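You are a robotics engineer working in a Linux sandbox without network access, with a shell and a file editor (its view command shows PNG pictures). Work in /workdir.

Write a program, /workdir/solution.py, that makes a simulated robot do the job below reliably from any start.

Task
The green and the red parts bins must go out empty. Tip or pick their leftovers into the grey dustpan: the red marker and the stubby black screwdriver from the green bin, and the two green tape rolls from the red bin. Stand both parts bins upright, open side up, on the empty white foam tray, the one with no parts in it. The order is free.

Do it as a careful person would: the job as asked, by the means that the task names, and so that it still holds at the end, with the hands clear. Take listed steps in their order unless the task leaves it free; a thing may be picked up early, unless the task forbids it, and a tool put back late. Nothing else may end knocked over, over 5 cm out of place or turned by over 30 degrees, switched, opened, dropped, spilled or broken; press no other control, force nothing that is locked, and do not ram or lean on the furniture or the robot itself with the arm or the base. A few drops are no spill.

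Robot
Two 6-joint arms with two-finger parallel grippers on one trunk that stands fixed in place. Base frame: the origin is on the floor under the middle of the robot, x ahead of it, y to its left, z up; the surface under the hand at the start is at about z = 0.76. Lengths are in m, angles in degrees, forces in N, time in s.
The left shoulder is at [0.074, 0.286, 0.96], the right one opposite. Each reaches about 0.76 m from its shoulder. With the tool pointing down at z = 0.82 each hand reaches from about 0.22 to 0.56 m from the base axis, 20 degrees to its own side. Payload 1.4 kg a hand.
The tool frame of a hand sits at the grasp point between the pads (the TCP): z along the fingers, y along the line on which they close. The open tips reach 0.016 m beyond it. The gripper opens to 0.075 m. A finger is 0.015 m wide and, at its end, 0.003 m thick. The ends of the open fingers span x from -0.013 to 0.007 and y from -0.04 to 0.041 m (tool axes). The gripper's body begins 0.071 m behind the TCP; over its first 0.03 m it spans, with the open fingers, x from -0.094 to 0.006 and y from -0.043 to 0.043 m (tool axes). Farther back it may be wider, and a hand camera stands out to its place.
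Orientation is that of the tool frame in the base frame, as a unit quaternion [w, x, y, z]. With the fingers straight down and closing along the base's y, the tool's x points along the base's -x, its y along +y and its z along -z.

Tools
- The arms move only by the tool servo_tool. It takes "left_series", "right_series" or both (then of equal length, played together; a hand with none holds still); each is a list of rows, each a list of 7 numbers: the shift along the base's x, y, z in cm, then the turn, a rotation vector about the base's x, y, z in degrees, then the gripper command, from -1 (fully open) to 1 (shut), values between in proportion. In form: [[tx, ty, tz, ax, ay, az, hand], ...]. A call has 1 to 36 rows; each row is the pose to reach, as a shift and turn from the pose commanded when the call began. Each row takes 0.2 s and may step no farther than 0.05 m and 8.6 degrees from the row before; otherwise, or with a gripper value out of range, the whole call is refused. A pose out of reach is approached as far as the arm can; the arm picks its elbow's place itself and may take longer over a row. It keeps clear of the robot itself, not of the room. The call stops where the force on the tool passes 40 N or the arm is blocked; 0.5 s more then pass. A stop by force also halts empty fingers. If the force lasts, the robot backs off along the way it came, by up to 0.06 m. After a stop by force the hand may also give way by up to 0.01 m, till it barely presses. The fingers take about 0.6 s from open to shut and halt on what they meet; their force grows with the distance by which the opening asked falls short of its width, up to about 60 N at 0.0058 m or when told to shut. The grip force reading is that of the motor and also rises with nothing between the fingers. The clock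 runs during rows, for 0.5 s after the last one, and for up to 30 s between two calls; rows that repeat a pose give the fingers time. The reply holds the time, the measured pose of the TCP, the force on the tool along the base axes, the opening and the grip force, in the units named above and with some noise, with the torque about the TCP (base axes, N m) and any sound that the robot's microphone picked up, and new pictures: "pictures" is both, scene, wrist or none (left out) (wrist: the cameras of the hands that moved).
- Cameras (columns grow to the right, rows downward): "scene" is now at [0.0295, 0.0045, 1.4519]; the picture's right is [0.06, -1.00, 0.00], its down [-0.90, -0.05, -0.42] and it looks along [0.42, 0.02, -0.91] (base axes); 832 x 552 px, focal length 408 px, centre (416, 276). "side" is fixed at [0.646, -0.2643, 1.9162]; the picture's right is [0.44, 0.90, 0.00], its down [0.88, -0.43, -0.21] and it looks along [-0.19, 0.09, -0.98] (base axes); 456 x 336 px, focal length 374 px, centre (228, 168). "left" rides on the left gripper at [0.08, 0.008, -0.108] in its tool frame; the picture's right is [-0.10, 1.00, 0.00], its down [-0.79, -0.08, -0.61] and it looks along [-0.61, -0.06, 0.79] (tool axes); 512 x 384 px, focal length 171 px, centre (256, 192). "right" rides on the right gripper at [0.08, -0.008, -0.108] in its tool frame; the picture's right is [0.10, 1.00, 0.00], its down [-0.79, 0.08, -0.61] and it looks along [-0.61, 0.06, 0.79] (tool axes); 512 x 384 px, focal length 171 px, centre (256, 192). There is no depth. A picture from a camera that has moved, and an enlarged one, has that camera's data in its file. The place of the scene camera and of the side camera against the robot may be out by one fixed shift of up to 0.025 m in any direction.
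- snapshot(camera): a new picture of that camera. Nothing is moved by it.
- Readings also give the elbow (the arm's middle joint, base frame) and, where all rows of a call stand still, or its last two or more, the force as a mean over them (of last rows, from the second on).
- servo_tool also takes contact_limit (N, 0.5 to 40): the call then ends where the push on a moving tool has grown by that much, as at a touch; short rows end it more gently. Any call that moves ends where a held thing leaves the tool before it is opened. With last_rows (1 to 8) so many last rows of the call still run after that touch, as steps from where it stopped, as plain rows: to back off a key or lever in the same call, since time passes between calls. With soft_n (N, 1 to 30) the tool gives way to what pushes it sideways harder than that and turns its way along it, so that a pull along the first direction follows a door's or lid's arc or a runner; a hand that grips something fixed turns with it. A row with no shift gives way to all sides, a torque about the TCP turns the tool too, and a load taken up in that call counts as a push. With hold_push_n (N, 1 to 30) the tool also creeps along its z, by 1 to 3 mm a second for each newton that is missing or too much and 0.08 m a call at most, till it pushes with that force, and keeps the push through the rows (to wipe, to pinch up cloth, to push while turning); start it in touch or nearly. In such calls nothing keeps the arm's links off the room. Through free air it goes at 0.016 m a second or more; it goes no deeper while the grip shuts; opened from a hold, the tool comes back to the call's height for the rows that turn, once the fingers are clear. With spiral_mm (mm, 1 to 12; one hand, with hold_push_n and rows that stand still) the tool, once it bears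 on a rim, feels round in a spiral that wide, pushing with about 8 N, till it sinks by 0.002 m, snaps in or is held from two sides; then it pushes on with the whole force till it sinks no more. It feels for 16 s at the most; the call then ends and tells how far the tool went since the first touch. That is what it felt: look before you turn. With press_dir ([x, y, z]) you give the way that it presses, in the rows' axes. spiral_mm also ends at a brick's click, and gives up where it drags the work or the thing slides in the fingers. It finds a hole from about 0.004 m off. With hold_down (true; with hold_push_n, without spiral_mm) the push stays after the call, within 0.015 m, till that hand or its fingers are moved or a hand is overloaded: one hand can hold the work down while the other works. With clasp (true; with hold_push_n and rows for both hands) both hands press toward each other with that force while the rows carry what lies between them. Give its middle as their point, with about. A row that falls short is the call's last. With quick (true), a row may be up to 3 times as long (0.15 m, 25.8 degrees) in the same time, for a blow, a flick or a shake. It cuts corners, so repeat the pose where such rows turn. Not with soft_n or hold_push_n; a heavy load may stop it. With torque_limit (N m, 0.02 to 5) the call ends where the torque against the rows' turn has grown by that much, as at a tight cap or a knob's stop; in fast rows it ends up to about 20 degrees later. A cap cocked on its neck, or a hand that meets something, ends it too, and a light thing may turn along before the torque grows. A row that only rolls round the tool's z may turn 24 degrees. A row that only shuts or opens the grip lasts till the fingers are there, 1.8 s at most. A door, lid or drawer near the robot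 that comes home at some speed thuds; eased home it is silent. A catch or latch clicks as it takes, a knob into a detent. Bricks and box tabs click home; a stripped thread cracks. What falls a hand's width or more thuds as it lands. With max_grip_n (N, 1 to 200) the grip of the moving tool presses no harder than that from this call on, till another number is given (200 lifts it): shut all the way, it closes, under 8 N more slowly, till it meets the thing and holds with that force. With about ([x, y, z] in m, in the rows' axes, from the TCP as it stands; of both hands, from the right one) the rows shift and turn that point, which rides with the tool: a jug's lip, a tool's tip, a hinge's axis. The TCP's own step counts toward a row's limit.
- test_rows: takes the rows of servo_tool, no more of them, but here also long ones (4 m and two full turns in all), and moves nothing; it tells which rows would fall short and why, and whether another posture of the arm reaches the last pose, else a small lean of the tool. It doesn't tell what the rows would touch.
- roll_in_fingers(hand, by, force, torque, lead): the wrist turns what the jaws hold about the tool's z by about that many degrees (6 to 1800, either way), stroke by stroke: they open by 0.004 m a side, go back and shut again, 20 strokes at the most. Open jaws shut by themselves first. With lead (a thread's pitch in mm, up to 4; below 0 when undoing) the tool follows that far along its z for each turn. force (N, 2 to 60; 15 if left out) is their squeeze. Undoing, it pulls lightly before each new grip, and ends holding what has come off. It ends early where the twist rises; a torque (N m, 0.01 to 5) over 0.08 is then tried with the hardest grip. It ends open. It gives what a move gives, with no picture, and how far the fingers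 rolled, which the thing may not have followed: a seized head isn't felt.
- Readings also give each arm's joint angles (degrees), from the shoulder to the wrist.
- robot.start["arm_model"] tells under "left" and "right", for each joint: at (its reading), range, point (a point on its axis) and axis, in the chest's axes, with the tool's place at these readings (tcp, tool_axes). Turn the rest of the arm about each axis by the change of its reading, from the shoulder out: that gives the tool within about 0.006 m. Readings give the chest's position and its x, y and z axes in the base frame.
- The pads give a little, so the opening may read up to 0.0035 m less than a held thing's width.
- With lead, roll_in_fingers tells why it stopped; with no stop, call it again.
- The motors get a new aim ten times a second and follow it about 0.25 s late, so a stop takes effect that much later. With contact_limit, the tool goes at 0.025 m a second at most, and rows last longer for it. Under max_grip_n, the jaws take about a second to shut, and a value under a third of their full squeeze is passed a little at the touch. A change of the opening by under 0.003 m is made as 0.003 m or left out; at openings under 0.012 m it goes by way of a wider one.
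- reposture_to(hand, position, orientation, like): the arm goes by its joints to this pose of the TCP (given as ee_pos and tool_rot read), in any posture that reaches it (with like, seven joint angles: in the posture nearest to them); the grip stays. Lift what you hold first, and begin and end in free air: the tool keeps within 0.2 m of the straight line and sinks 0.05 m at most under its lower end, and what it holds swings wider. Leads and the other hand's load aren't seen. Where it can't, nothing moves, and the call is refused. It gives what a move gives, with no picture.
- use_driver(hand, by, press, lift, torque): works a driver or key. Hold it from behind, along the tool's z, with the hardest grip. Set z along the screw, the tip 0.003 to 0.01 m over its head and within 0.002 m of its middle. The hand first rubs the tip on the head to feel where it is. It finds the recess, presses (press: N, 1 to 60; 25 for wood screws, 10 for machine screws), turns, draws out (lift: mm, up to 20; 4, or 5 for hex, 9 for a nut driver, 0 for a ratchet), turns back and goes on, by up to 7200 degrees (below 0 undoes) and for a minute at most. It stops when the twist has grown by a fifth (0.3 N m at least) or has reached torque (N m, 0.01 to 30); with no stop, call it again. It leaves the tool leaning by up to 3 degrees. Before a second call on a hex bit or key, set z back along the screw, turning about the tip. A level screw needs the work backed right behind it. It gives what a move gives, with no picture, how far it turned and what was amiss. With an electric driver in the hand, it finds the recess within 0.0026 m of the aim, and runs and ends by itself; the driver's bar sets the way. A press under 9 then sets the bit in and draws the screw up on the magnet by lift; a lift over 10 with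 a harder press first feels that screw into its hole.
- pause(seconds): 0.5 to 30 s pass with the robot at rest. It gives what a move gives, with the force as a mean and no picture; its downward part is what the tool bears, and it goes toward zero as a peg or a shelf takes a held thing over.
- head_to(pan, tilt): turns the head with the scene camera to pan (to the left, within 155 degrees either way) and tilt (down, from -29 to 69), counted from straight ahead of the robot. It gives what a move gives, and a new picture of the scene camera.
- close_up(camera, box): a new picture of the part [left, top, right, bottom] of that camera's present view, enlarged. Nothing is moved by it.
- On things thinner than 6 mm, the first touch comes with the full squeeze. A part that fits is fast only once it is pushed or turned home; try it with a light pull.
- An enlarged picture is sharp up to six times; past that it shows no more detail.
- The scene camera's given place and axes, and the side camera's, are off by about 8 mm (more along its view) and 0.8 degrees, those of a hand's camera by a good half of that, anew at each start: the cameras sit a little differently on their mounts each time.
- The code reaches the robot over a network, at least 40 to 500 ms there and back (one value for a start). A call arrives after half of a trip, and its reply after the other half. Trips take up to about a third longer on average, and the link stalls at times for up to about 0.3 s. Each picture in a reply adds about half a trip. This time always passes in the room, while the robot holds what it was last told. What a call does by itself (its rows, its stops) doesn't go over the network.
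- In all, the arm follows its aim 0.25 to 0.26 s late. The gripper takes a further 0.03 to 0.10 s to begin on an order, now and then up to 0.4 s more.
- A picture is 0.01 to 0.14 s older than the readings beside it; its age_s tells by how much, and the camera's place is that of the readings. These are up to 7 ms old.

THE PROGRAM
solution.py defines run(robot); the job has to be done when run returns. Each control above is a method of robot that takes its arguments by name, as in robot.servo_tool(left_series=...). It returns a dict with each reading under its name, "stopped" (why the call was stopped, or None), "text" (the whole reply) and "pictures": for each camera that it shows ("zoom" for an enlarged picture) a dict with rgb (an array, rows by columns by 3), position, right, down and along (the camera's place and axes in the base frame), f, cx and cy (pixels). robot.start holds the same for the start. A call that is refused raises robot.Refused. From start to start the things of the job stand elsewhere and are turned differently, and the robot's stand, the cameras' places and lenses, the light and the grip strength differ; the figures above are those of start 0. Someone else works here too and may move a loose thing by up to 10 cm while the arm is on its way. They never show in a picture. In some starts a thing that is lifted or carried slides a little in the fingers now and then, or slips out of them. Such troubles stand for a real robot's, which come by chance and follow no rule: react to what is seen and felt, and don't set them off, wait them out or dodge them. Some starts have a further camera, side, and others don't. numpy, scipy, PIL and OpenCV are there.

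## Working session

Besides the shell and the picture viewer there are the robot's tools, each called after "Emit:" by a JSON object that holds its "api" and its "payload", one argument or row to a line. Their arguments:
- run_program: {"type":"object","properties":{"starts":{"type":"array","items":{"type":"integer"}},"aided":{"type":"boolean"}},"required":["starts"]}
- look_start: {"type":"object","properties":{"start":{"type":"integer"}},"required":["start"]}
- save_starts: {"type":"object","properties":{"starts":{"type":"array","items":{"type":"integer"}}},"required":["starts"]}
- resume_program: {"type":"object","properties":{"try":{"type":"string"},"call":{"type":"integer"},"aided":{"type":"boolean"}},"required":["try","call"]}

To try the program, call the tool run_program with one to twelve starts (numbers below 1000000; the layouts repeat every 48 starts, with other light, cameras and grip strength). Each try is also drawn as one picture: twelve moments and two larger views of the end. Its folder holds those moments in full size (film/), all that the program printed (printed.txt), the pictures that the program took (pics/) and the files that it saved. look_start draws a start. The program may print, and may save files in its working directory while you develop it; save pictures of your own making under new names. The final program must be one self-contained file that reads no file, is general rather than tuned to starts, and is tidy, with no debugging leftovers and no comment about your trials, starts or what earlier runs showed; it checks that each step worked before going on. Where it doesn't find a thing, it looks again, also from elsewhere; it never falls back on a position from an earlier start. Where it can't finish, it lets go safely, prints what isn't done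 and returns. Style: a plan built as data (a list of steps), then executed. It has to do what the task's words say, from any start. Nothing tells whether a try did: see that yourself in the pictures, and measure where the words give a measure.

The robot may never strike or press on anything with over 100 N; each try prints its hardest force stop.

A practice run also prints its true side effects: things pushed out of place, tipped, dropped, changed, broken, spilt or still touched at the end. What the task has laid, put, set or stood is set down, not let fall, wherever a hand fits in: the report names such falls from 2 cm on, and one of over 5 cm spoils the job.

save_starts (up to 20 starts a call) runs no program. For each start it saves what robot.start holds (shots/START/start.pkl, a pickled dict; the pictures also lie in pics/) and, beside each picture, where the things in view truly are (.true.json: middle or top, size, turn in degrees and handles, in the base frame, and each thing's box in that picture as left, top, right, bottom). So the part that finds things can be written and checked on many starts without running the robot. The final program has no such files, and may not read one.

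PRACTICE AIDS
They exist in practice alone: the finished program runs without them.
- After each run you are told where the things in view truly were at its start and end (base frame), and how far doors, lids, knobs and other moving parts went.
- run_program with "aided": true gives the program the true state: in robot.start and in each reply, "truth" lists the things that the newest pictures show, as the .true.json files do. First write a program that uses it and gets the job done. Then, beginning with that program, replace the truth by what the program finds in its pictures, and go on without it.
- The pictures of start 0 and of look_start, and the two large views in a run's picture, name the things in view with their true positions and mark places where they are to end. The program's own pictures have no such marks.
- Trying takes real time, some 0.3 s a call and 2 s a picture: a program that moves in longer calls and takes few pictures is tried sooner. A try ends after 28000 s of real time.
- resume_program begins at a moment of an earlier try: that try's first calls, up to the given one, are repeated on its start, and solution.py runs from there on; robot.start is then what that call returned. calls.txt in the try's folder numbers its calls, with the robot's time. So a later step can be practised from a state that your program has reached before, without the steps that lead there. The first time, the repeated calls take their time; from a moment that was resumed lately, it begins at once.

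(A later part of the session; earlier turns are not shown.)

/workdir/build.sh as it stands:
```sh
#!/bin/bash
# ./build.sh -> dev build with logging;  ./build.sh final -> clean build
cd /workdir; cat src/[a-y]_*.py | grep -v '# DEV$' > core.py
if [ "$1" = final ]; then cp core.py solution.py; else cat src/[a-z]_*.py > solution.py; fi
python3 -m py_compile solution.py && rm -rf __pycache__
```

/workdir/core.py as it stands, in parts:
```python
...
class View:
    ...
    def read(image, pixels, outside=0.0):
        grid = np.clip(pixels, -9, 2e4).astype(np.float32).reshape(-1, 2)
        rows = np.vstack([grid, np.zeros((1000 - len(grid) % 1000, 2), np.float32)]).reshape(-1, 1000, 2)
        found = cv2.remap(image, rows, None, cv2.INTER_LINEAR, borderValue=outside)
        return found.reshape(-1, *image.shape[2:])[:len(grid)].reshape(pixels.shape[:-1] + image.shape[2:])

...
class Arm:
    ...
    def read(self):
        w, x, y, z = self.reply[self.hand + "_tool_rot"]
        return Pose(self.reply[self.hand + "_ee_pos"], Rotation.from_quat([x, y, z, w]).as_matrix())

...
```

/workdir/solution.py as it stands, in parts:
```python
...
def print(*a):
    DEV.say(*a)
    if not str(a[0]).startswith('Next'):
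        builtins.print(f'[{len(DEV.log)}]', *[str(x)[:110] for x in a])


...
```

Emit:
{"api": "run_program", "payload": {
  "starts": [144,147,150,152,157,159,160,162],
  "aided": true
}}

```text
start 144: the program ran to its end; ended at 594 s after 247 calls; force stops 0; side effects: none; picture: runs/025_start144/film.png
truly, at the start (base frame, m): stubby screwdriver middle [0.43, -0.153, 0.78], turned 90.0 degrees; dustpan middle [0.382, 0.262, 0.792], turned 0.0 degrees; marker pen middle [0.345, -0.153, 0.773], turned -180.0 degrees; insulating tape middle [0.35, 0.017, 0.773], turned -88.0 degrees; insulating tape middle [0.45, 0.021, 0.773], turned -88.0 degrees; green parts bin middle [0.365, -0.153, 0.822], turned 90.0 degrees; side base tray top [0.46, -0.47, 0.78], turned -90.0 degrees; red reject bin middle [0.4, 0.019, 0.822], turned -88.0 degrees; side base tray middle [0.46, -0.47, 0.774], turned -90.0 degrees; power supply plug middle [0.68, 0.402, 0.805], turned -90.0 degrees
truly, at the end (base frame, m): stubby screwdriver middle [0.405, 0.215, 0.78], turned -13.0 degrees; dustpan middle [0.383, 0.262, 0.792], turned 0.0 degrees; marker pen middle [0.447, 0.226, 0.773], turned 158.0 degrees; insulating tape middle [0.412, 0.174, 0.773], turned -123.0 degrees; insulating tape middle [0.406, 0.307, 0.773], turned -90.0 degrees; green parts bin middle [0.444, -0.385, 0.842], turned 90.0 degrees; side base tray top [0.46, -0.47, 0.779], turned -90.0 degrees; red reject bin middle [0.452, -0.558, 0.842], turned -90.0 degrees; side base tray middle [0.46, -0.47, 0.774], turned -90.0 degrees; tester's power switch middle [0.63, 0.55, 0.81], turned to -12.0 degrees (shut -12.0, open 12.0); green test button middle [0.63, 0.59, 0.812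], slid to -0.0 (shut 0.0, open 0.003); power supply plug middle [0.68, 0.402, 0.805], turned -90.0 degrees; speaker tester middle [0.65, 0.61, 0.79], turned -90.0 degrees
truly, parts that move: tester's power switch turns from -12 (shut) to 12 (open) degrees: -12 at the start, -12 to -12 on the way, -12 at the end; green test button slides from 0 (shut) to 3 (open) mm: -0 at the start, -0 to -0 on the way, -0 at the end; screwdriver trigger turns from 0 (shut) to 5 (open) degrees: -0 at the start, -0 to -0 on the way, -0 at the end; screwdriver bit turns from 0 (shut) to 360 (open) degrees: -0 at the start, -0 to -0 on the way, -0 at the end; bench scale tare button slides from 0 (shut) to 2 (open) mm: -0 at the start, -0 to -0 on the way, -0 at the end
[19] CHAOS ('drop', 'tape', 0.5)
[22] Trouble: (chaos) the held thing left the tool
[117] CHAOS ('drop', 'marker', 0.5)
[120] Trouble: (chaos) the held thing left the tool
[247] All done.
[247] END pics 67 cpu 51

start 147: the program ran to its end; ended at 716 s after 289 calls; force stops 0; side effects: none; picture: runs/025_start147/film.png
truly, at the start (base frame, m): stubby screwdriver middle [0.445, -0.12, 0.78], turned -90.0 degrees; dustpan middle [0.482, 0.312, 0.792], turned 0.0 degrees; marker pen middle [0.53, -0.12, 0.773], turned 0.0 degrees; insulating tape middle [0.542, 0.096, 0.773], turned 89.0 degrees; insulating tape middle [0.442, 0.097, 0.773], turned 89.0 degrees; green parts bin middle [0.51, -0.12, 0.822], turned -90.0 degrees; side base tray top [0.56, -0.42, 0.78], turned -90.0 degrees; red reject bin middle [0.492, 0.097, 0.822], turned 89.0 degrees; side base tray middle [0.56, -0.42, 0.774], turned -90.0 degrees
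truly, at the end (base frame, m): stubby screwdriver middle [0.527, 0.302, 0.78], turned 45.0 degrees; dustpan middle [0.483, 0.312, 0.792], turned 0.0 degrees; marker pen middle [0.537, 0.234, 0.772], turned -15.0 degrees; insulating tape middle [0.557, 0.386, 0.774], turned 162.0 degrees; insulating tape middle [0.496, 0.348, 0.773], turned 89.0 degrees; green parts bin middle [0.559, -0.332, 0.842], turned -90.0 degrees; side base tray top [0.56, -0.42, 0.779], turned -90.0 degrees; red reject bin middle [0.524, -0.506, 0.842], turned 90.0 degrees; side base tray middle [0.56, -0.42, 0.774], turned -90.0 degrees
truly, parts that move: tester's power switch turns from -12 (shut) to 12 (open) degrees: -12 at the start, -12 to -12 on the way, -12 at the end; green test button slides from 0 (shut) to 3 (open) mm: -0 at the start, -0 to -0 on the way, -0 at the end; bench scale tare button slides from 0 (shut) to 2 (open) mm: -0 at the start, -0 to -0 on the way, -0 at the end; screwdriver bit turns from 0 (shut) to 360 (open) degrees: -0 at the start, -0 to -0 on the way, -0 at the end; screwdriver trigger turns from 0 (shut) to 5 (open) degrees: -0 at the start, -0 to -0 on the way, -0 at the end
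[64] Trouble: the right arm stopped: stopped in row 12 (right hand): the held thing left the tool; the commanded pose is now
[143] CHAOS ('push', 'marker', -1, 0.066)
[203] CHAOS ('push', 'screwdriver', 1, 0.05)
[289] All done.
[289] END pics 76 cpu 56

start 150: the program ran to its end; ended at 506 s after 245 calls; force stops 0; side effects: none; picture: runs/025_start150/film.png
truly, at the start (base frame, m): stubby screwdriver middle [0.445, -0.07, 0.78], turned -90.0 degrees; dustpan middle [0.483, 0.362, 0.792], turned 0.0 degrees; marker pen middle [0.53, -0.07, 0.773], turned 0.0 degrees; insulating tape middle [0.467, 0.103, 0.773], turned -81.0 degrees; insulating tape middle [0.565, 0.118, 0.773], turned -81.0 degrees; green parts bin middle [0.51, -0.07, 0.822], turned -90.0 degrees; side base tray top [0.56, -0.37, 0.78], turned -90.0 degrees; red reject bin middle [0.516, 0.111, 0.822], turned -81.0 degrees; side base tray middle [0.56, -0.37, 0.774], turned -90.0 degrees
truly, at the end (base frame, m): stubby screwdriver middle [0.532, 0.333, 0.78], turned 1.0 degrees; dustpan middle [0.483, 0.362, 0.792], turned 0.0 degrees; marker pen middle [0.539, 0.288, 0.772], turned 3.0 degrees; insulating tape middle [0.552, 0.432, 0.773], turned 0.0 degrees; insulating tape middle [0.505, 0.395, 0.773], turned -92.0 degrees; green parts bin middle [0.543, -0.283, 0.842], turned -90.0 degrees; side base tray top [0.56, -0.37, 0.779], turned -90.0 degrees; red reject bin middle [0.557, -0.46, 0.842], turned -90.0 degrees
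truly, parts that move: tester's power switch turns from -12 (shut) to 12 (open) degrees: -12 at the start, -12 to -12 on the way, -12 at the end; green test button slides from 0 (shut) to 3 (open) mm: -0 at the start, -0 to -0 on the way, -0 at the end; bench scale tare button slides from 0 (shut) to 2 (open) mm: -0 at the start, -0 to -0 on the way, -0 at the end; screwdriver bit turns from 0 (shut) to 360 (open) degrees: -0 at the start, -0 to -0 on the way, -0 at the end; screwdriver trigger turns from 0 (shut) to 5 (open) degrees: -0 at the start, -0 to -0 on the way, -0 at the end
[56] CHAOS ('late', 'red bin', 0.06)
[66] Trouble: the red bin is not where it was
[146] CHAOS ('bin', 'green bin', (0.03, 0.04), 10)
[150] Trouble: the things are not where they were
[245] All done.
[245] END pics 66 cpu 49

start 152: the program ran to its end; ended at 621 s after 264 calls; force stops 0; side effects: none; picture: runs/025_start152/film.png
truly, at the start (base frame, m): stubby screwdriver middle [0.445, -0.17, 0.78], turned -90.0 degrees; dustpan middle [0.482, 0.262, 0.792], turned 0.0 degrees; marker pen middle [0.53, -0.17, 0.773], turned 0.0 degrees; insulating tape middle [0.514, 0.032, 0.773], turned -91.0 degrees; insulating tape middle [0.614, 0.03, 0.773], turned -91.0 degrees; green parts bin middle [0.51, -0.17, 0.822], turned -90.0 degrees; side base tray top [0.56, -0.47, 0.78], turned -90.0 degrees; red reject bin middle [0.564, 0.031, 0.822], turned -91.0 degrees; side base tray middle [0.56, -0.47, 0.774], turned -90.0 degrees
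truly, at the end (base frame, m): stubby screwdriver middle [0.521, 0.244, 0.78], turned 0.0 degrees; dustpan middle [0.483, 0.262, 0.792], turned 0.0 degrees; marker pen middle [0.539, 0.198, 0.772], turned -2.0 degrees; insulating tape middle [0.564, 0.332, 0.774], turned -7.0 degrees; insulating tape middle [0.502, 0.311, 0.773], turned -90.0 degrees; green parts bin middle [0.561, -0.387, 0.842], turned -91.0 degrees; side base tray top [0.56, -0.47, 0.779], turned -90.0 degrees; red reject bin middle [0.526, -0.555, 0.842], turned -90.0 degrees; side base tray middle [0.56, -0.47, 0.774], turned -90.0 degrees
truly, parts that move: tester's power switch turns from -12 (shut) to 12 (open) degrees: -12 at the start, -12 to -12 on the way, -12 at the end; green test button slides from 0 (shut) to 3 (open) mm: -0 at the start, -0 to -0 on the way, -0 at the end; bench scale tare button slides from 0 (shut) to 2 (open) mm: -0 at the start, -0 to -0 on the way, -0 at the end; screwdriver trigger turns from 0 (shut) to 5 (open) degrees: -0 at the start, -0 to -0 on the way, -0 at the end; screwdriver bit turns from 0 (shut) to 360 (open) degrees: -0 at the start, -0 to -0 on the way, -0 at the end
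[4] CHAOS ('push', 'tape', 1, 0.05)
[163] CHAOS ('push', 'marker', 1, 0.066)
[264] All done.
[264] END pics 69 cpu 60

start 157: the program ran to its end; ended at 531 s after 240 calls; force stops 0; side effects: none; picture: runs/025_start157/film.png
truly, at the start (base frame, m): stubby screwdriver middle [0.395, -0.07, 0.78], turned -90.0 degrees; dustpan middle [0.433, 0.362, 0.792], turned 0.0 degrees; marker pen middle [0.48, -0.07, 0.773], turned 0.0 degrees; insulating tape middle [0.579, 0.124, 0.773], turned 101.0 degrees; insulating tape middle [0.481, 0.106, 0.773], turned 101.0 degrees; green parts bin middle [0.46, -0.07, 0.822], turned -90.0 degrees; side base tray top [0.51, -0.37, 0.78], turned -90.0 degrees; red reject bin middle [0.53, 0.115, 0.822], turned 101.0 degrees; side base tray middle [0.51, -0.37, 0.774], turned -90.0 degrees
truly, at the end (base frame, m): stubby screwdriver middle [0.503, 0.333, 0.78], turned -18.0 degrees; dustpan middle [0.433, 0.362, 0.792], turned 0.0 degrees; marker pen middle [0.491, 0.29, 0.773], turned -1.0 degrees; insulating tape middle [0.507, 0.438, 0.774], turned -180.0 degrees; insulating tape middle [0.45, 0.394, 0.773], turned 90.0 degrees; green parts bin middle [0.461, -0.281, 0.842], turned -89.0 degrees; side base tray top [0.51, -0.37, 0.779], turned -90.0 degrees; red reject bin middle [0.505, -0.452, 0.842], turned 89.0 degrees; side base tray middle [0.51, -0.37, 0.774], turned -90.0 degrees
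truly, parts that move: tester's power switch turns from -12 (shut) to 12 (open) degrees: -12 at the start, -12 to -12 on the way, -12 at the end; green test button slides from 0 (shut) to 3 (open) mm: -0 at the start, -0 to -0 on the way, -0 at the end; bench scale tare button slides from 0 (shut) to 2 (open) mm: -0 at the start, -0 to -0 on the way, -0 at the end; screwdriver bit turns from 0 (shut) to 360 (open) degrees: -0 at the start, -0 to -0 on the way, -0 at the end; screwdriver trigger turns from 0 (shut) to 5 (open) degrees: -0 at the start, -0 to -0 on the way, -0 at the end
[4] CHAOS ('late', 'red bin', 0.06)
[16] Trouble: the red bin is not where it was
[148] CHAOS ('bin', 'green bin', (0.03, 0.04), 10)
[152] Trouble: the things are not where they were
[240] All done.
[240] END pics 68 cpu 53

start 159: the program ran to its end; ended at 501 s after 221 calls; force stops 0; side effects: none; picture: runs/025_start159/film.png
truly, at the start (base frame, m): stubby screwdriver middle [0.395, -0.07, 0.78], turned -90.0 degrees; dustpan middle [0.433, 0.362, 0.792], turned 0.0 degrees; marker pen middle [0.48, -0.07, 0.773], turned 0.0 degrees; insulating tape middle [0.589, 0.117, 0.773], turned 92.0 degrees; insulating tape middle [0.489, 0.115, 0.773], turned 92.0 degrees; green parts bin middle [0.46, -0.07, 0.822], turned -90.0 degrees; side base tray top [0.51, -0.37, 0.78], turned -90.0 degrees; red reject bin middle [0.539, 0.116, 0.822], turned 92.0 degrees; side base tray middle [0.51, -0.37, 0.774], turned -90.0 degrees
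truly, at the end (base frame, m): stubby screwdriver middle [0.466, 0.333, 0.78], turned 0.0 degrees; dustpan middle [0.433, 0.362, 0.792], turned 0.0 degrees; marker pen middle [0.492, 0.289, 0.773], turned -1.0 degrees; insulating tape middle [0.515, 0.44, 0.774], turned 180.0 degrees; insulating tape middle [0.447, 0.403, 0.773], turned 89.0 degrees; green parts bin middle [0.486, -0.285, 0.842], turned -90.0 degrees; side base tray top [0.51, -0.37, 0.779], turned -90.0 degrees; red reject bin middle [0.505, -0.455, 0.842], turned 91.0 degrees; side base tray middle [0.51, -0.37, 0.774], turned -90.0 degrees
truly, parts that move: tester's power switch turns from -12 (shut) to 12 (open) degrees: -12 at the start, -12 to -12 on the way, -12 at the end; green test button slides from 0 (shut) to 3 (open) mm: -0 at the start, -0 to -0 on the way, -0 at the end; bench scale tare button slides from 0 (shut) to 2 (open) mm: -0 at the start, -0 to -0 on the way, -0 at the end; screwdriver bit turns from 0 (shut) to 360 (open) degrees: -0 at the start, -0 to -0 on the way, -0 at the end; screwdriver trigger turns from 0 (shut) to 5 (open) degrees: -0 at the start, -0 to -0 on the way, -0 at the end
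[40] CHAOS ('pan', 'tape', (0.04, -0.05), 0)
[94] CHAOS ('tray', 'red bin', (0.03, -0.06), 0)
[133] CHAOS ('pan', 'marker', (-0.05, 0.06), 12)
[221] All done.
[221] END pics 61 cpu 42

start 160: the program ran to its end; ended at 584 s after 243 calls; force stops 0; side effects: none; picture: runs/025_start160/film.png
truly, at the start (base frame, m): stubby screwdriver middle [0.418, -0.115, 0.78], turned -91.0 degrees; dustpan middle [0.432, 0.312, 0.792], turned 0.0 degrees; marker pen middle [0.503, -0.118, 0.773], turned -1.0 degrees; insulating tape middle [0.41, 0.07, 0.773], turned -90.0 degrees; insulating tape middle [0.51, 0.07, 0.773], turned -90.0 degrees; green parts bin middle [0.483, -0.117, 0.822], turned -91.0 degrees; side base tray top [0.51, -0.42, 0.78], turned -90.0 degrees; red reject bin middle [0.46, 0.07, 0.822], turned -90.0 degrees; side base tray middle [0.51, -0.42, 0.774], turned -90.0 degrees
truly, at the end (base frame, m): stubby screwdriver middle [0.477, 0.278, 0.78], turned -9.0 degrees; dustpan middle [0.433, 0.312, 0.792], turned 0.0 degrees; marker pen middle [0.484, 0.223, 0.772], turned -9.0 degrees; insulating tape middle [0.447, 0.353, 0.773], turned -91.0 degrees; insulating tape middle [0.509, 0.394, 0.774], turned 6.0 degrees; green parts bin middle [0.508, -0.333, 0.842], turned -90.0 degrees; side base tray top [0.51, -0.42, 0.779], turned -90.0 degrees; red reject bin middle [0.476, -0.504, 0.842], turned -90.0 degrees; side base tray middle [0.51, -0.42, 0.774], turned -90.0 degrees; tester's power switch middle [0.68, 0.6, 0.81], turned to -12.0 degrees (shut -12.0, open 12.0); green test button middle [0.68, 0.64, 0.812], slid to -0.0 (shut 0.0, open 0.003)
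truly, parts that move: tester's power switch turns from -12 (shut) to 12 (open) degrees: -12 at the start, -12 to -12 on the way, -12 at the end; green test button slides from 0 (shut) to 3 (open) mm: -0 at the start, -0 to -0 on the way, -0 at the end; bench scale tare button slides from 0 (shut) to 2 (open) mm: -0 at the start, -0 to -0 on the way, -0 at the end; screwdriver bit turns from 0 (shut) to 360 (open) degrees: -0 at the start, -0 to -0 on the way, -0 at the end; screwdriver trigger turns from 0 (shut) to 5 (open) degrees: -0 at the start, -0 to -0 on the way, -0 at the end
[12] Trouble: the tape is not where it was
[117] CHAOS ('push', 'marker', -1, 0.066)
[159] CHAOS ('push', 'screwdriver', 1, 0.05)
[243] All done.
[243] END pics 67 cpu 54

start 162: the program ran to its end; ended at 597 s after 234 calls; force stops 0; side effects: none; picture: runs/025_start162/film.png
truly, at the start (base frame, m): stubby screwdriver middle [0.445, -0.07, 0.78], turned -90.0 degrees; dustpan middle [0.483, 0.362, 0.792], turned 0.0 degrees; marker pen middle [0.53, -0.07, 0.773], turned 0.0 degrees; insulating tape middle [0.524, 0.125, 0.773], turned -101.0 degrees; insulating tape middle [0.622, 0.105, 0.773], turned -101.0 degrees; green parts bin middle [0.51, -0.07, 0.822], turned -90.0 degrees; side base tray top [0.56, -0.37, 0.78], turned -90.0 degrees; red reject bin middle [0.573, 0.115, 0.822], turned -101.0 degrees; side base tray middle [0.56, -0.37, 0.774], turned -90.0 degrees
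truly, at the end (base frame, m): stubby screwdriver middle [0.516, 0.308, 0.784], turned 4.0 degrees; dustpan middle [0.483, 0.362, 0.792], turned 0.0 degrees; marker pen middle [0.549, 0.324, 0.772], turned -33.0 degrees; insulating tape middle [0.544, 0.275, 0.773], turned -55.0 degrees; insulating tape middle [0.511, 0.408, 0.773], turned -94.0 degrees; green parts bin middle [0.557, -0.282, 0.842], turned -90.0 degrees; side base tray top [0.56, -0.37, 0.779], turned -90.0 degrees; red reject bin middle [0.554, -0.455, 0.842], turned -90.0 degrees; side base tray middle [0.56, -0.37, 0.774], turned -90.0 degrees
truly, parts that move: tester's power switch turns from -12 (shut) to 12 (open) degrees: -12 at the start, -12 to -12 on the way, -12 at the end; green test button slides from 0 (shut) to 3 (open) mm: -0 at the start, -0 to -0 on the way, -0 at the end; bench scale tare button slides from 0 (shut) to 2 (open) mm: -0 at the start, -0 to -0 on the way, -0 at the end; screwdriver bit turns from 0 (shut) to 360 (open) degrees: -0 at the start, -0 to -0 on the way, -0 at the end; screwdriver trigger turns from 0 (shut) to 5 (open) degrees: -0 at the start, -0 to -0 on the way, -0 at the end
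[13] CHAOS ('drop', 'tape', 0.5)
[16] Trouble: (chaos) the held thing left the tool
[140] CHAOS ('drop', 'marker', 0.5)
[143] Trouble: (chaos) the held thing left the tool
[234] All done.
[234] END pics 64 cpu 48
```

```bash
cd /workdir; ./build.sh final; cmp core.py solution.py && echo same; grep -n -i "DEV\|debug\|pickle\|open(\|truth\|chaos\|trial run\|start [0-9]" solution.py; awk 'length>120' solution.py | wc -l; grep -n "^import\|^from\|print(" solution.py
python3 - <<'EOF'
import ast,re,collections
src=open('/workdir/solution.py').read(); t=ast.parse(src)
names=collections.Counter(re.findall(r'[A-Za-z_]\w*',src))
defs=set()
for n in ast.walk(t):
    if isinstance(n,(ast.FunctionDef,ast.ClassDef)): defs.add(n.name)
    if isinstance(n,ast.Name) and isinstance(n.ctx,ast.Store): defs.add(n.id)
    if isinstance(n,ast.Attribute) and isinstance(n.ctx,ast.Store): defs.add(n.attr)
print('used once:',[d for d in defs if names[d]==1])
for f in ast.walk(t):
    if isinstance(f,ast.FunctionDef):
        loads={n.id for n in ast.walk(f) if isinstance(n,ast.Name) and isinstance(n.ctx,ast.Load)}
        stores={n.id for n in ast.walk(f) if isinstance(n,ast.Name) and isinstance(n.ctx,ast.Store)}|{a.arg for a in f.args.args}
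        un=stores-loads-{'_','self'}
        if un: print(f.name,un)
print([(f.name,f.end_lineno-f.lineno) for f in ast.walk(t) if isinstance(f,ast.FunctionDef) and f.end_lineno-f.lineno>30])
EOF
grep -n "#" solution.py | grep -v "# ---" | cut -c1-150
```

```text
same
0
6:from collections import namedtuple
7:from operator import itemgetter
9:import cv2
10:import numpy as np
11:from scipy.spatial.transform import Rotation
1300:            print(f"The {step.kind} shows nowhere else, so it counts as lying where it was laid in the dustpan.")
1491:            print("Trouble:", trouble)
1575:        print("Next:", step.purpose)
1577:    print("Not done: " + "; ".join(step.purpose for step in left) if left else "All done.")
used once: ['__matmul__']
[('align', 36), ('spot', 49)]
151:# Cuts through a finger: place along the tool's z, far end along its x, thickness.
171:# What stands up from each thing, as boxes (x, y and z limits), and its inner floor (x and y limits, height).
189:# The leftovers. Each has its number, its body as boxes, the height of its middle and that at which it is seen, a mark
190:# (a point and its colour) and its looks: colour, points that have it, groups of points that don't, and a weight.
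493:# The least score of a leftover that is seen, and the score of one that is known to be there though it hardly shows.
884:# The ways to pinch each leftover: where along it and how far aside, its width there, the height of the fingertips
885:# and a cost; then the shifts, turns, leans and openings to choose from. The second way takes a roll by its wall.
1545:# Each step has its check, its skill and its bin. For a leftover it also has the kind, how many of that kind are in
1546:# the dustpan afterwards, and the places wished for in the dustpan's frame, the best one first.
```

Emit:
{"api": "run_program", "payload": {
  "starts": [30,31,32,33,34,35,36,37,38]
}}

```text
start 30: the program ran to its end; ended at 449 s after 198 calls; force stops 0; side effects: none; picture: runs/026_start30/film.png
truly, at the start (base frame, m): stubby screwdriver middle [0.355, -0.114, 0.78], turned -96.0 degrees; dustpan middle [0.432, 0.312, 0.792], turned 0.0 degrees; marker pen middle [0.44, -0.123, 0.773], turned -6.0 degrees; insulating tape middle [0.41, 0.07, 0.773], turned -90.0 degrees; insulating tape middle [0.51, 0.07, 0.773], turned -90.0 degrees; green parts bin middle [0.42, -0.121, 0.822], turned -96.0 degrees; side base tray top [0.51, -0.42, 0.78], turned -90.0 degrees; red reject bin middle [0.46, 0.07, 0.822], turned -90.0 degrees; side base tray middle [0.51, -0.42, 0.774], turned -90.0 degrees
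truly, at the end (base frame, m): stubby screwdriver middle [0.465, 0.284, 0.78], turned 8.0 degrees; dustpan middle [0.432, 0.312, 0.792], turned 0.0 degrees; marker pen middle [0.491, 0.241, 0.773], turned -1.0 degrees; insulating tape middle [0.51, 0.386, 0.774], turned 180.0 degrees; insulating tape middle [0.453, 0.343, 0.773], turned -91.0 degrees; green parts bin middle [0.486, -0.335, 0.842], turned -89.0 degrees; side base tray top [0.51, -0.42, 0.779], turned -90.0 degrees; red reject bin middle [0.475, -0.505, 0.842], turned -90.0 degrees; side base tray middle [0.51, -0.42, 0.774], turned -90.0 degrees; tester's power switch middle [0.68, 0.6, 0.81], turned to -12.0 degrees (shut -12.0, open 12.0); green test button middle [0.68, 0.64, 0.812], slid to -0.0 (shut 0.0, open 0.003)
truly, parts that move: tester's power switch turns from -12 (shut) to 12 (open) degrees: -12 at the start, -12 to -12 on the way, -12 at the end; green test button slides from 0 (shut) to 3 (open) mm: -0 at the start, -0 to -0 on the way, -0 at the end; bench scale tare button slides from 0 (shut) to 2 (open) mm: -0 at the start, -0 to -0 on the way, -0 at the end; screwdriver bit turns from 0 (shut) to 360 (open) degrees: -0 at the start, -0 to -0 on the way, -0 at the end; screwdriver trigger turns from 0 (shut) to 5 (open) degrees: -0 at the start, -0 to -0 on the way, -0 at the end
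Next: a tape roll into the dustpan
Next: the other tape roll into the dustpan
Next: the red bin onto the tray
Next: the marker into the dustpan
Next: the screwdriver into the dustpan
Next: the screwdriver into the dustpan
Next: the green bin onto the tray
All done.

start 31: the program ran to its end; ended at 485 s after 224 calls; force stops 0; side effects: none; picture: runs/026_start31/film.png
truly, at the start (base frame, m): stubby screwdriver middle [0.484, -0.12, 0.78], turned -93.0 degrees; dustpan middle [0.482, 0.312, 0.792], turned 0.0 degrees; marker pen middle [0.569, -0.124, 0.773], turned -3.0 degrees; insulating tape middle [0.518, 0.067, 0.773], turned -89.0 degrees; insulating tape middle [0.618, 0.069, 0.773], turned -89.0 degrees; green parts bin middle [0.549, -0.123, 0.822], turned -93.0 degrees; side base tray top [0.56, -0.42, 0.78], turned -90.0 degrees; red reject bin middle [0.568, 0.068, 0.822], turned -89.0 degrees; side base tray middle [0.56, -0.42, 0.774], turned -90.0 degrees
truly, at the end (base frame, m): stubby screwdriver middle [0.545, 0.276, 0.78], turned -19.0 degrees; dustpan middle [0.483, 0.312, 0.792], turned 0.0 degrees; marker pen middle [0.536, 0.232, 0.772], turned -15.0 degrees; insulating tape middle [0.553, 0.388, 0.773], turned 3.0 degrees; insulating tape middle [0.507, 0.343, 0.773], turned -90.0 degrees; green parts bin middle [0.562, -0.333, 0.842], turned -90.0 degrees; side base tray top [0.56, -0.42, 0.779], turned -90.0 degrees; red reject bin middle [0.528, -0.506, 0.842], turned -90.0 degrees; side base tray middle [0.56, -0.42, 0.774], turned -90.0 degrees
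truly, parts that move: tester's power switch turns from -12 (shut) to 12 (open) degrees: -12 at the start, -12 to -12 on the way, -12 at the end; green test button slides from 0 (shut) to 3 (open) mm: -0 at the start, -0 to -0 on the way, -0 at the end; bench scale tare button slides from 0 (shut) to 2 (open) mm: -0 at the start, -0 to -0 on the way, -0 at the end; screwdriver bit turns from 0 (shut) to 360 (open) degrees: -0 at the start, -0 to -0 on the way, -0 at the end; screwdriver trigger turns from 0 (shut) to 5 (open) degrees: -0 at the start, -0 to -0 on the way, -0 at the end
Next: a tape roll into the dustpan
Next: the other tape roll into the dustpan
Next: the other tape roll into the dustpan
Next: the red bin onto the tray
Next: the marker into the dustpan
Next: the marker into the dustpan
Next: the screwdriver into the dustpan
Next: the green bin onto the tray
All done.

start 32: the program ran to its end; ended at 531 s after 232 calls; force stops 0; side effects: none; picture: runs/026_start32/film.png
truly, at the start (base frame, m): stubby screwdriver middle [0.445, -0.07, 0.78], turned -90.0 degrees; dustpan middle [0.483, 0.362, 0.792], turned 0.0 degrees; marker pen middle [0.53, -0.07, 0.773], turned 0.0 degrees; insulating tape middle [0.523, 0.105, 0.773], turned -88.0 degrees; insulating tape middle [0.623, 0.109, 0.773], turned -88.0 degrees; green parts bin middle [0.51, -0.07, 0.822], turned -90.0 degrees; side base tray top [0.56, -0.37, 0.78], turned -90.0 degrees; red reject bin middle [0.573, 0.107, 0.822], turned -88.0 degrees; side base tray middle [0.56, -0.37, 0.774], turned -90.0 degrees
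truly, at the end (base frame, m): stubby screwdriver middle [0.558, 0.336, 0.781], turned -37.0 degrees; dustpan middle [0.483, 0.362, 0.792], turned 0.0 degrees; marker pen middle [0.54, 0.288, 0.773], turned -14.0 degrees; insulating tape middle [0.562, 0.437, 0.774], turned 2.0 degrees; insulating tape middle [0.505, 0.393, 0.773], turned -90.0 degrees; green parts bin middle [0.557, -0.28, 0.842], turned -90.0 degrees; side base tray top [0.56, -0.37, 0.779], turned -90.0 degrees; red reject bin middle [0.525, -0.452, 0.842], turned -91.0 degrees; side base tray middle [0.56, -0.37, 0.774], turned -90.0 degrees
truly, parts that move: tester's power switch turns from -12 (shut) to 12 (open) degrees: -12 at the start, -12 to -12 on the way, -12 at the end; green test button slides from 0 (shut) to 3 (open) mm: -0 at the start, -0 to -0 on the way, -0 at the end; bench scale tare button slides from 0 (shut) to 2 (open) mm: -0 at the start, -0 to -0 on the way, -0 at the end; screwdriver bit turns from 0 (shut) to 360 (open) degrees: -0 at the start, -0 to -0 on the way, -0 at the end; screwdriver trigger turns from 0 (shut) to 5 (open) degrees: -0 at the start, -0 to -0 on the way, -0 at the end
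Next: a tape roll into the dustpan
Next: the other tape roll into the dustpan
Next: the other tape roll into the dustpan
Next: the red bin onto the tray
Next: the marker into the dustpan
Next: the marker into the dustpan
Next: the screwdriver into the dustpan
Next: the green bin onto the tray
All done.

start 33: the program ran to its end; ended at 608 s after 240 calls; force stops 0; side effects: none; picture: runs/026_start33/film.png
truly, at the start (base frame, m): stubby screwdriver middle [0.395, -0.12, 0.78], turned -90.0 degrees; dustpan middle [0.432, 0.312, 0.792], turned 0.0 degrees; marker pen middle [0.48, -0.12, 0.773], turned 0.0 degrees; insulating tape middle [0.544, 0.076, 0.773], turned 95.0 degrees; insulating tape middle [0.444, 0.067, 0.773], turned 95.0 degrees; green parts bin middle [0.46, -0.12, 0.822], turned -90.0 degrees; side base tray top [0.51, -0.42, 0.78], turned -90.0 degrees; red reject bin middle [0.494, 0.072, 0.822], turned 95.0 degrees; side base tray middle [0.51, -0.42, 0.774], turned -90.0 degrees
truly, at the end (base frame, m): stubby screwdriver middle [0.395, -0.12, 0.78], turned -90.0 degrees; dustpan middle [0.432, 0.312, 0.792], turned 0.0 degrees; marker pen middle [0.48, -0.12, 0.773], turned 0.0 degrees; insulating tape middle [0.511, 0.385, 0.774], turned 170.0 degrees; insulating tape middle [0.449, 0.348, 0.773], turned 90.0 degrees; green parts bin middle [0.46, -0.12, 0.822], turned -90.0 degrees; side base tray top [0.51, -0.42, 0.779], turned -90.0 degrees; red reject bin middle [0.473, -0.5, 0.842], turned 91.0 degrees; side base tray middle [0.51, -0.42, 0.774], turned -90.0 degrees; tester's power switch middle [0.68, 0.6, 0.81], turned to -12.0 degrees (shut -12.0, open 12.0); green test button middle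 [0.68, 0.64, 0.812], slid to -0.0 (shut 0.0, open 0.003)
truly, parts that move: tester's power switch turns from -12 (shut) to 12 (open) degrees: -12 at the start, -12 to -12 on the way, -12 at the end; green test button slides from 0 (shut) to 3 (open) mm: -0 at the start, -0 to -0 on the way, -0 at the end; bench scale tare button slides from 0 (shut) to 2 (open) mm: -0 at the start, -0 to -0 on the way, -0 at the end; screwdriver bit turns from 0 (shut) to 360 (open) degrees: -0 at the start, -0 to -0 on the way, -0 at the end; screwdriver trigger turns from 0 (shut) to 5 (open) degrees: -0 at the start, -0 to -0 on the way, -0 at the end
o the dustpan
Next: the other tape roll into the dustpan
Next: the red bin onto the tray
Next: the marker into the dustpan
Trouble: the things are not where they were
Next: the marker into the dustpan
Trouble: the things are not where they were
Next: the marker into the dustpan
Trouble: the things are not where they were
Next: the marker into the dustpan
Trouble: the things are not where they were
Next: the marker into the dustpan
Trouble: the things are not where they were
Next: the screwdriver into the dustpan
Trouble: the things are not where they were
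Next: the screwdriver into the dustpan
Trouble: the things are not where they were
Next: the screwdriver into the dustpan
Trouble: the things are not where they were
Next: the screwdriver into the dustpan
Trouble: the things are not where they were
Next: the screwdriver into the dustpan
Trouble: the things are not where they were
Next: the green bin onto the tray
Trouble: the green bin is not empty
Next: the green bin onto the tray
Trouble: the green bin is not empty
Next: the green bin onto the tray
Trouble: the green bin is not empty
Next: the green bin onto the tray
Trouble: the green bin is not empty
Next: the green bin onto the tray
Trouble: the green bin is not empty
Next: the marker into the dustpan
Trouble: the things are not where they were
Next: the marker into the dustpan
Trouble: the things are not where they were
Next: the marker into the dustpan
Trouble: the things are not where they were
Next: the marker into the dustpan
Trouble: the things are not where they were
Next: the marker into the dustpan
Trouble: the things are not where they were
Next: the screwdriver into the dustpan
Trouble: the things are not where they were
Next: the screwdriver into the dustpan
Trouble: the things are not where they were
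Next: the screwdriver into the dustpan
Trouble: the things are not where they were
Next: the screwdriver into the dustpan
Trouble: the things are not where they were
Next: the screwdriver into the dustpan
Trouble: the things are not where they were
Next: the green bin onto the tray
Trouble: the green bin is not empty
Next: the green bin onto the tray
Trouble: the green bin is not empty
Next: the green bin onto the tray
Trouble: the green bin is not empty
Next: the green bin onto the tray
Trouble: the green bin is not empty
Next: the green bin onto the tray
Trouble: the green bin is not empty
Not done: the marker into the dustpan; the screwdriver into the dustpan; the green bin onto the tray

start 34: the program ran to its end; ended at 527 s after 227 calls; force stops 0; side effects: none; picture: runs/026_start34/film.png
truly, at the start (base frame, m): stubby screwdriver middle [0.438, -0.161, 0.78], turned -81.0 degrees; dustpan middle [0.432, 0.262, 0.792], turned 0.0 degrees; marker pen middle [0.522, -0.147, 0.773], turned 9.0 degrees; insulating tape middle [0.532, 0.042, 0.773], turned 88.0 degrees; insulating tape middle [0.432, 0.044, 0.773], turned 88.0 degrees; green parts bin middle [0.502, -0.15, 0.822], turned -81.0 degrees; side base tray top [0.51, -0.47, 0.78], turned -90.0 degrees; red reject bin middle [0.482, 0.043, 0.822], turned 88.0 degrees; side base tray middle [0.51, -0.47, 0.774], turned -90.0 degrees
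truly, at the end (base frame, m): stubby screwdriver middle [0.496, 0.231, 0.78], turned -9.0 degrees; dustpan middle [0.432, 0.262, 0.792], turned 0.0 degrees; marker pen middle [0.486, 0.186, 0.773], turned -14.0 degrees; insulating tape middle [0.511, 0.335, 0.774], turned 179.0 degrees; insulating tape middle [0.446, 0.292, 0.773], turned 90.0 degrees; green parts bin middle [0.484, -0.39, 0.842], turned -90.0 degrees; side base tray top [0.51, -0.47, 0.779], turned -90.0 degrees; red reject bin middle [0.475, -0.554, 0.842], turned 91.0 degrees; side base tray middle [0.51, -0.47, 0.774], turned -90.0 degrees; tester's power switch middle [0.68, 0.55, 0.81], turned to -12.0 degrees (shut -12.0, open 12.0); green test button middle [0.68, 0.59, 0.812], slid to -0.0 (shut 0.0, open 0.003)
truly, parts that move: tester's power switch turns from -12 (shut) to 12 (open) degrees: -12 at the start, -12 to -12 on the way, -12 at the end; green test button slides from 0 (shut) to 3 (open) mm: -0 at the start, -0 to -0 on the way, -0 at the end; bench scale tare button slides from 0 (shut) to 2 (open) mm: -0 at the start, -0 to -0 on the way, -0 at the end; screwdriver bit turns from 0 (shut) to 360 (open) degrees: -0 at the start, -0 to -0 on the way, -0 at the end; screwdriver trigger turns from 0 (shut) to 5 (open) degrees: -0 at the start, -0 to -0 on the way, -0 at the end
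Next: a tape roll into the dustpan
Next: a tape roll into the dustpan
Next: the other tape roll into the dustpan
Next: the red bin onto the tray
Next: the marker into the dustpan
Next: the marker into the dustpan
Next: the screwdriver into the dustpan
Next: the green bin onto the tray
All done.

start 35: the program ran to its end; ended at 418 s after 208 calls; force stops 0; side effects: none; picture: runs/026_start35/film.png
truly, at the start (base frame, m): stubby screwdriver middle [0.479, -0.116, 0.78], turned 93.0 degrees; dustpan middle [0.432, 0.312, 0.792], turned 0.0 degrees; marker pen middle [0.394, -0.121, 0.773], turned -177.0 degrees; insulating tape middle [0.501, 0.067, 0.773], turned 83.0 degrees; insulating tape middle [0.401, 0.079, 0.773], turned 83.0 degrees; green parts bin middle [0.414, -0.12, 0.822], turned 93.0 degrees; side base tray top [0.51, -0.42, 0.78], turned -90.0 degrees; red reject bin middle [0.451, 0.073, 0.822], turned 83.0 degrees; side base tray middle [0.51, -0.42, 0.774], turned -90.0 degrees
truly, at the end (base frame, m): stubby screwdriver middle [0.49, 0.265, 0.78], turned -19.0 degrees; dustpan middle [0.432, 0.312, 0.792], turned 0.0 degrees; marker pen middle [0.479, 0.238, 0.773], turned 165.0 degrees; insulating tape middle [0.511, 0.386, 0.774], turned -179.0 degrees; insulating tape middle [0.447, 0.347, 0.773], turned 89.0 degrees; green parts bin middle [0.502, -0.317, 0.842], turned 90.0 degrees; side base tray top [0.51, -0.42, 0.779], turned -90.0 degrees; red reject bin middle [0.474, -0.499, 0.842], turned 91.0 degrees; side base tray middle [0.51, -0.42, 0.774], turned -90.0 degrees; tester's power switch middle [0.68, 0.6, 0.81], turned to -12.0 degrees (shut -12.0, open 12.0); green test button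 middle [0.68, 0.64, 0.812], slid to -0.0 (shut 0.0, open 0.003)
truly, parts that move: tester's power switch turns from -12 (shut) to 12 (open) degrees: -12 at the start, -12 to -12 on the way, -12 at the end; green test button slides from 0 (shut) to 3 (open) mm: -0 at the start, -0 to -0 on the way, -0 at the end; bench scale tare button slides from 0 (shut) to 2 (open) mm: -0 at the start, -0 to -0 on the way, -0 at the end; screwdriver bit turns from 0 (shut) to 360 (open) degrees: -0 at the start, -0 to -0 on the way, -0 at the end; screwdriver trigger turns from 0 (shut) to 5 (open) degrees: -0 at the start, -0 to -0 on the way, -0 at the end
Next: a tape roll into the dustpan
Next: the other tape roll into the dustpan
Next: the red bin onto the tray
Next: the marker into the dustpan
Next: the marker into the dustpan
Next: the screwdriver into the dustpan
Next: the screwdriver into the dustpan
Next: the green bin onto the tray
All done.

start 36: the program ran to its end; ended at 551 s after 225 calls; force stops 0; side effects: none; picture: runs/026_start36/film.png
truly, at the start (base frame, m): stubby screwdriver middle [0.369, -0.054, 0.78], turned -95.0 degrees; dustpan middle [0.433, 0.362, 0.792], turned 0.0 degrees; marker pen middle [0.454, -0.062, 0.773], turned -5.0 degrees; insulating tape middle [0.556, 0.133, 0.773], turned 94.0 degrees; insulating tape middle [0.456, 0.127, 0.773], turned 94.0 degrees; green parts bin middle [0.434, -0.06, 0.822], turned -95.0 degrees; side base tray top [0.51, -0.37, 0.78], turned -90.0 degrees; red reject bin middle [0.506, 0.13, 0.822], turned 94.0 degrees; side base tray middle [0.51, -0.37, 0.774], turned -90.0 degrees
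truly, at the end (base frame, m): stubby screwdriver middle [0.502, 0.328, 0.78], turned -16.0 degrees; dustpan middle [0.432, 0.362, 0.792], turned 0.0 degrees; marker pen middle [0.49, 0.287, 0.773], turned -1.0 degrees; insulating tape middle [0.507, 0.438, 0.774], turned -180.0 degrees; insulating tape middle [0.446, 0.392, 0.773], turned 90.0 degrees; green parts bin middle [0.506, -0.289, 0.842], turned -90.0 degrees; side base tray top [0.51, -0.37, 0.779], turned -90.0 degrees; red reject bin middle [0.48, -0.464, 0.842], turned 89.0 degrees; side base tray middle [0.51, -0.37, 0.774], turned -90.0 degrees
truly, parts that move: tester's power switch turns from -12 (shut) to 12 (open) degrees: -12 at the start, -12 to -12 on the way, -12 at the end; green test button slides from 0 (shut) to 3 (open) mm: -0 at the start, -0 to -0 on the way, -0 at the end; bench scale tare button slides from 0 (shut) to 2 (open) mm: -0 at the start, -0 to -0 on the way, -0 at the end; screwdriver bit turns from 0 (shut) to 360 (open) degrees: -0 at the start, -0 to -0 on the way, -0 at the end; screwdriver trigger turns from 0 (shut) to 5 (open) degrees: -0 at the start, -0 to -0 on the way, -0 at the end
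Next: a tape roll into the dustpan
Next: a tape roll into the dustpan
Next: the other tape roll into the dustpan
Next: the red bin onto the tray
Next: the marker into the dustpan
Next: the screwdriver into the dustpan
Next: the screwdriver into the dustpan
Next: the green bin onto the tray
All done.

start 37: the program ran to its end; ended at 445 s after 195 calls; force stops 0; side effects: none; picture: runs/026_start37/film.png
truly, at the start (base frame, m): stubby screwdriver middle [0.395, -0.07, 0.78], turned -90.0 degrees; dustpan middle [0.432, 0.363, 0.792], turned 0.0 degrees; marker pen middle [0.48, -0.07, 0.773], turned 0.0 degrees; insulating tape middle [0.422, 0.118, 0.773], turned -85.0 degrees; insulating tape middle [0.522, 0.126, 0.773], turned -85.0 degrees; green parts bin middle [0.46, -0.07, 0.822], turned -90.0 degrees; side base tray top [0.51, -0.37, 0.78], turned -90.0 degrees; red reject bin middle [0.472, 0.122, 0.822], turned -85.0 degrees; side base tray middle [0.51, -0.37, 0.774], turned -90.0 degrees
truly, at the end (base frame, m): stubby screwdriver middle [0.498, 0.339, 0.78], turned 0.0 degrees; dustpan middle [0.432, 0.363, 0.792], turned 0.0 degrees; marker pen middle [0.492, 0.291, 0.773], turned 0.0 degrees; insulating tape middle [0.448, 0.397, 0.773], turned -90.0 degrees; insulating tape middle [0.509, 0.44, 0.774], turned 0.0 degrees; green parts bin middle [0.474, -0.29, 0.842], turned -89.0 degrees; side base tray top [0.51, -0.37, 0.779], turned -90.0 degrees; red reject bin middle [0.507, -0.461, 0.842], turned -90.0 degrees; side base tray middle [0.51, -0.37, 0.774], turned -90.0 degrees
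truly, parts that move: tester's power switch turns from -12 (shut) to 12 (open) degrees: -12 at the start, -12 to -12 on the way, -12 at the end; green test button slides from 0 (shut) to 3 (open) mm: -0 at the start, -0 to -0 on the way, -0 at the end; bench scale tare button slides from 0 (shut) to 2 (open) mm: -0 at the start, -0 to -0 on the way, -0 at the end; screwdriver bit turns from 0 (shut) to 360 (open) degrees: -0 at the start, -0 to -0 on the way, -0 at the end; screwdriver trigger turns from 0 (shut) to 5 (open) degrees: -0 at the start, -0 to -0 on the way, -0 at the end
Next: a tape roll into the dustpan
Next: the other tape roll into the dustpan
Next: the red bin onto the tray
Next: the marker into the dustpan
Next: the screwdriver into the dustpan
Next: the screwdriver into the dustpan
Next: the green bin onto the tray
All done.

start 38: the program ran to its end; ended at 523 s after 237 calls; force stops 0; side effects: none; picture: runs/026_start38/film.png
truly, at the start (base frame, m): stubby screwdriver middle [0.538, -0.162, 0.78], turned 86.0 degrees; dustpan middle [0.432, 0.262, 0.792], turned 0.0 degrees; marker pen middle [0.453, -0.157, 0.773], turned 176.0 degrees; insulating tape middle [0.484, 0.044, 0.773], turned -94.0 degrees; insulating tape middle [0.584, 0.036, 0.773], turned -94.0 degrees; green parts bin middle [0.473, -0.158, 0.822], turned 86.0 degrees; side base tray top [0.51, -0.47, 0.78], turned -90.0 degrees; red reject bin middle [0.534, 0.04, 0.822], turned -94.0 degrees; side base tray middle [0.51, -0.47, 0.774], turned -90.0 degrees
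truly, at the end (base frame, m): stubby screwdriver middle [0.497, 0.224, 0.78], turned -18.0 degrees; dustpan middle [0.432, 0.262, 0.792], turned 0.0 degrees; marker pen middle [0.484, 0.186, 0.773], turned 165.0 degrees; insulating tape middle [0.449, 0.301, 0.773], turned -80.0 degrees; insulating tape middle [0.508, 0.343, 0.774], turned 0.0 degrees; green parts bin middle [0.51, -0.38, 0.842], turned 90.0 degrees; side base tray top [0.51, -0.47, 0.779], turned -90.0 degrees; red reject bin middle [0.476, -0.553, 0.842], turned -89.0 degrees; side base tray middle [0.51, -0.47, 0.774], turned -90.0 degrees; tester's power switch middle [0.68, 0.55, 0.81], turned to -12.0 degrees (shut -12.0, open 12.0); green test button middle [0.68, 0.59, 0.812], slid to -0.0 (shut 0.0, open 0.003)
truly, parts that move: tester's power switch turns from -12 (shut) to 12 (open) degrees: -12 at the start, -12 to -12 on the way, -12 at the end; green test button slides from 0 (shut) to 3 (open) mm: -0 at the start, -0 to -0 on the way, -0 at the end; bench scale tare button slides from 0 (shut) to 2 (open) mm: -0 at the start, -0 to -0 on the way, -0 at the end; screwdriver bit turns from 0 (shut) to 360 (open) degrees: -0 at the start, -0 to -0 on the way, -0 at the end; screwdriver trigger turns from 0 (shut) to 5 (open) degrees: -0 at the start, -0 to -0 on the way, -0 at the end
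Next: a tape roll into the dustpan
Trouble: the fingers missed the tape
Next: a tape roll into the dustpan
Next: a tape roll into the dustpan
Next: the other tape roll into the dustpan
Next: the red bin onto the tray
Next: the marker into the dustpan
Next: the marker into the dustpan
Next: the screwdriver into the dustpan
Next: the green bin onto the tray
All done.
```

```bash
cd /workdir; ls runs/026_start33/pics | grep png | sed -n '28,50p' | tr '\n' ' '; ./build.sh
```

```text
102_zoom.png 104_right.png 105_zoom.png 114_scene.png 115_zoom.png 118_right.png 119_scene.png 121_scene.png 122_zoom.png 125_right.png 126_scene.png 131_right.png 132_scene.png 135_scene.png 136_zoom.png 138_right.png 139_scene.png 141_scene.png 142_zoom.png 144_right.png 145_scene.png 147_scene.png 148_zoom.png 
```

Emit:
{"api": "run_program", "payload": {
  "starts": [33]
}}

```text
start 33: the program ran to its end; ended at 579 s after 234 calls; force stops 0; side effects: none; picture: runs/027_start33/film.png
truly, at the start (base frame, m): stubby screwdriver middle [0.395, -0.12, 0.78], turned -90.0 degrees; dustpan middle [0.432, 0.312, 0.792], turned 0.0 degrees; marker pen middle [0.48, -0.12, 0.773], turned 0.0 degrees; insulating tape middle [0.544, 0.076, 0.773], turned 95.0 degrees; insulating tape middle [0.444, 0.067, 0.773], turned 95.0 degrees; green parts bin middle [0.46, -0.12, 0.822], turned -90.0 degrees; side base tray top [0.51, -0.42, 0.78], turned -90.0 degrees; red reject bin middle [0.494, 0.072, 0.822], turned 95.0 degrees; side base tray middle [0.51, -0.42, 0.774], turned -90.0 degrees
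truly, at the end (base frame, m): stubby screwdriver middle [0.395, -0.12, 0.78], turned -90.0 degrees; dustpan middle [0.432, 0.312, 0.792], turned 0.0 degrees; marker pen middle [0.48, -0.12, 0.773], turned 0.0 degrees; insulating tape middle [0.507, 0.389, 0.774], turned 175.0 degrees; insulating tape middle [0.445, 0.352, 0.773], turned 96.0 degrees; green parts bin middle [0.46, -0.12, 0.822], turned -90.0 degrees; side base tray top [0.51, -0.42, 0.779], turned -90.0 degrees; red reject bin middle [0.476, -0.503, 0.842], turned 91.0 degrees; side base tray middle [0.51, -0.42, 0.774], turned -90.0 degrees; tester's power switch middle [0.68, 0.6, 0.81], turned to -12.0 degrees (shut -12.0, open 12.0); green test button middle [0.68, 0.64, 0.812], slid to -0.0 (shut 0.0, open 0.003)
truly, parts that move: tester's power switch turns from -12 (shut) to 12 (open) degrees: -12 at the start, -12 to -12 on the way, -12 at the end; green test button slides from 0 (shut) to 3 (open) mm: -0 at the start, -0 to -0 on the way, -0 at the end; bench scale tare button slides from 0 (shut) to 2 (open) mm: -0 at the start, -0 to -0 on the way, -0 at the end; screwdriver bit turns from 0 (shut) to 360 (open) degrees: -0 at the start, -0 to -0 on the way, -0 at the end; screwdriver trigger turns from 0 (shut) to 5 (open) degrees: -0 at the start, -0 to -0 on the way, -0 at the end
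[97] Trouble: the things are not where they were
[103] Trouble: the things are not where they were
[109] Trouble: the things are not where they were
[115] Trouble: the things are not where they were
[121] Trouble: the things are not where they were
[127] Trouble: the things are not where they were
[133] Trouble: the things are not where they were
[139] Trouble: the things are not where they were
[145] Trouble: the things are not where they were
[151] Trouble: the things are not where they were
[154] Trouble: the green bin is not empty
[156] Trouble: the green bin is not empty
[158] Trouble: the green bin is not empty
[160] Trouble: the green bin is not empty
[162] Trouble: the green bin is not empty
[167] Trouble: the things are not where they were
[173] Trouble: the things are not where they were
[179] Trouble: the things are not where they were
[185] Trouble: the things are not where they were
[191] Trouble: the things are not where they were
[197] Trouble: the things are not where they were
[203] Trouble: the things are not where they were
[209] Trouble: the things are not where they were
[215] Trouble: the things are not where they were
[221] Trouble: the things are not where they were
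[224] Trouble: the green bin is not empty
[226] Trouble: the green bin is not empty
[228] Trouble: the green bin is not empty
[230] Trouble: the green bin is not empty
[232] Trouble: the green bin is not empty
[234] Not done: the marker into the dustpan; the screwdriver into the dustpan; the green bin onto the tray
[234] END pics 107 cpu 122
```

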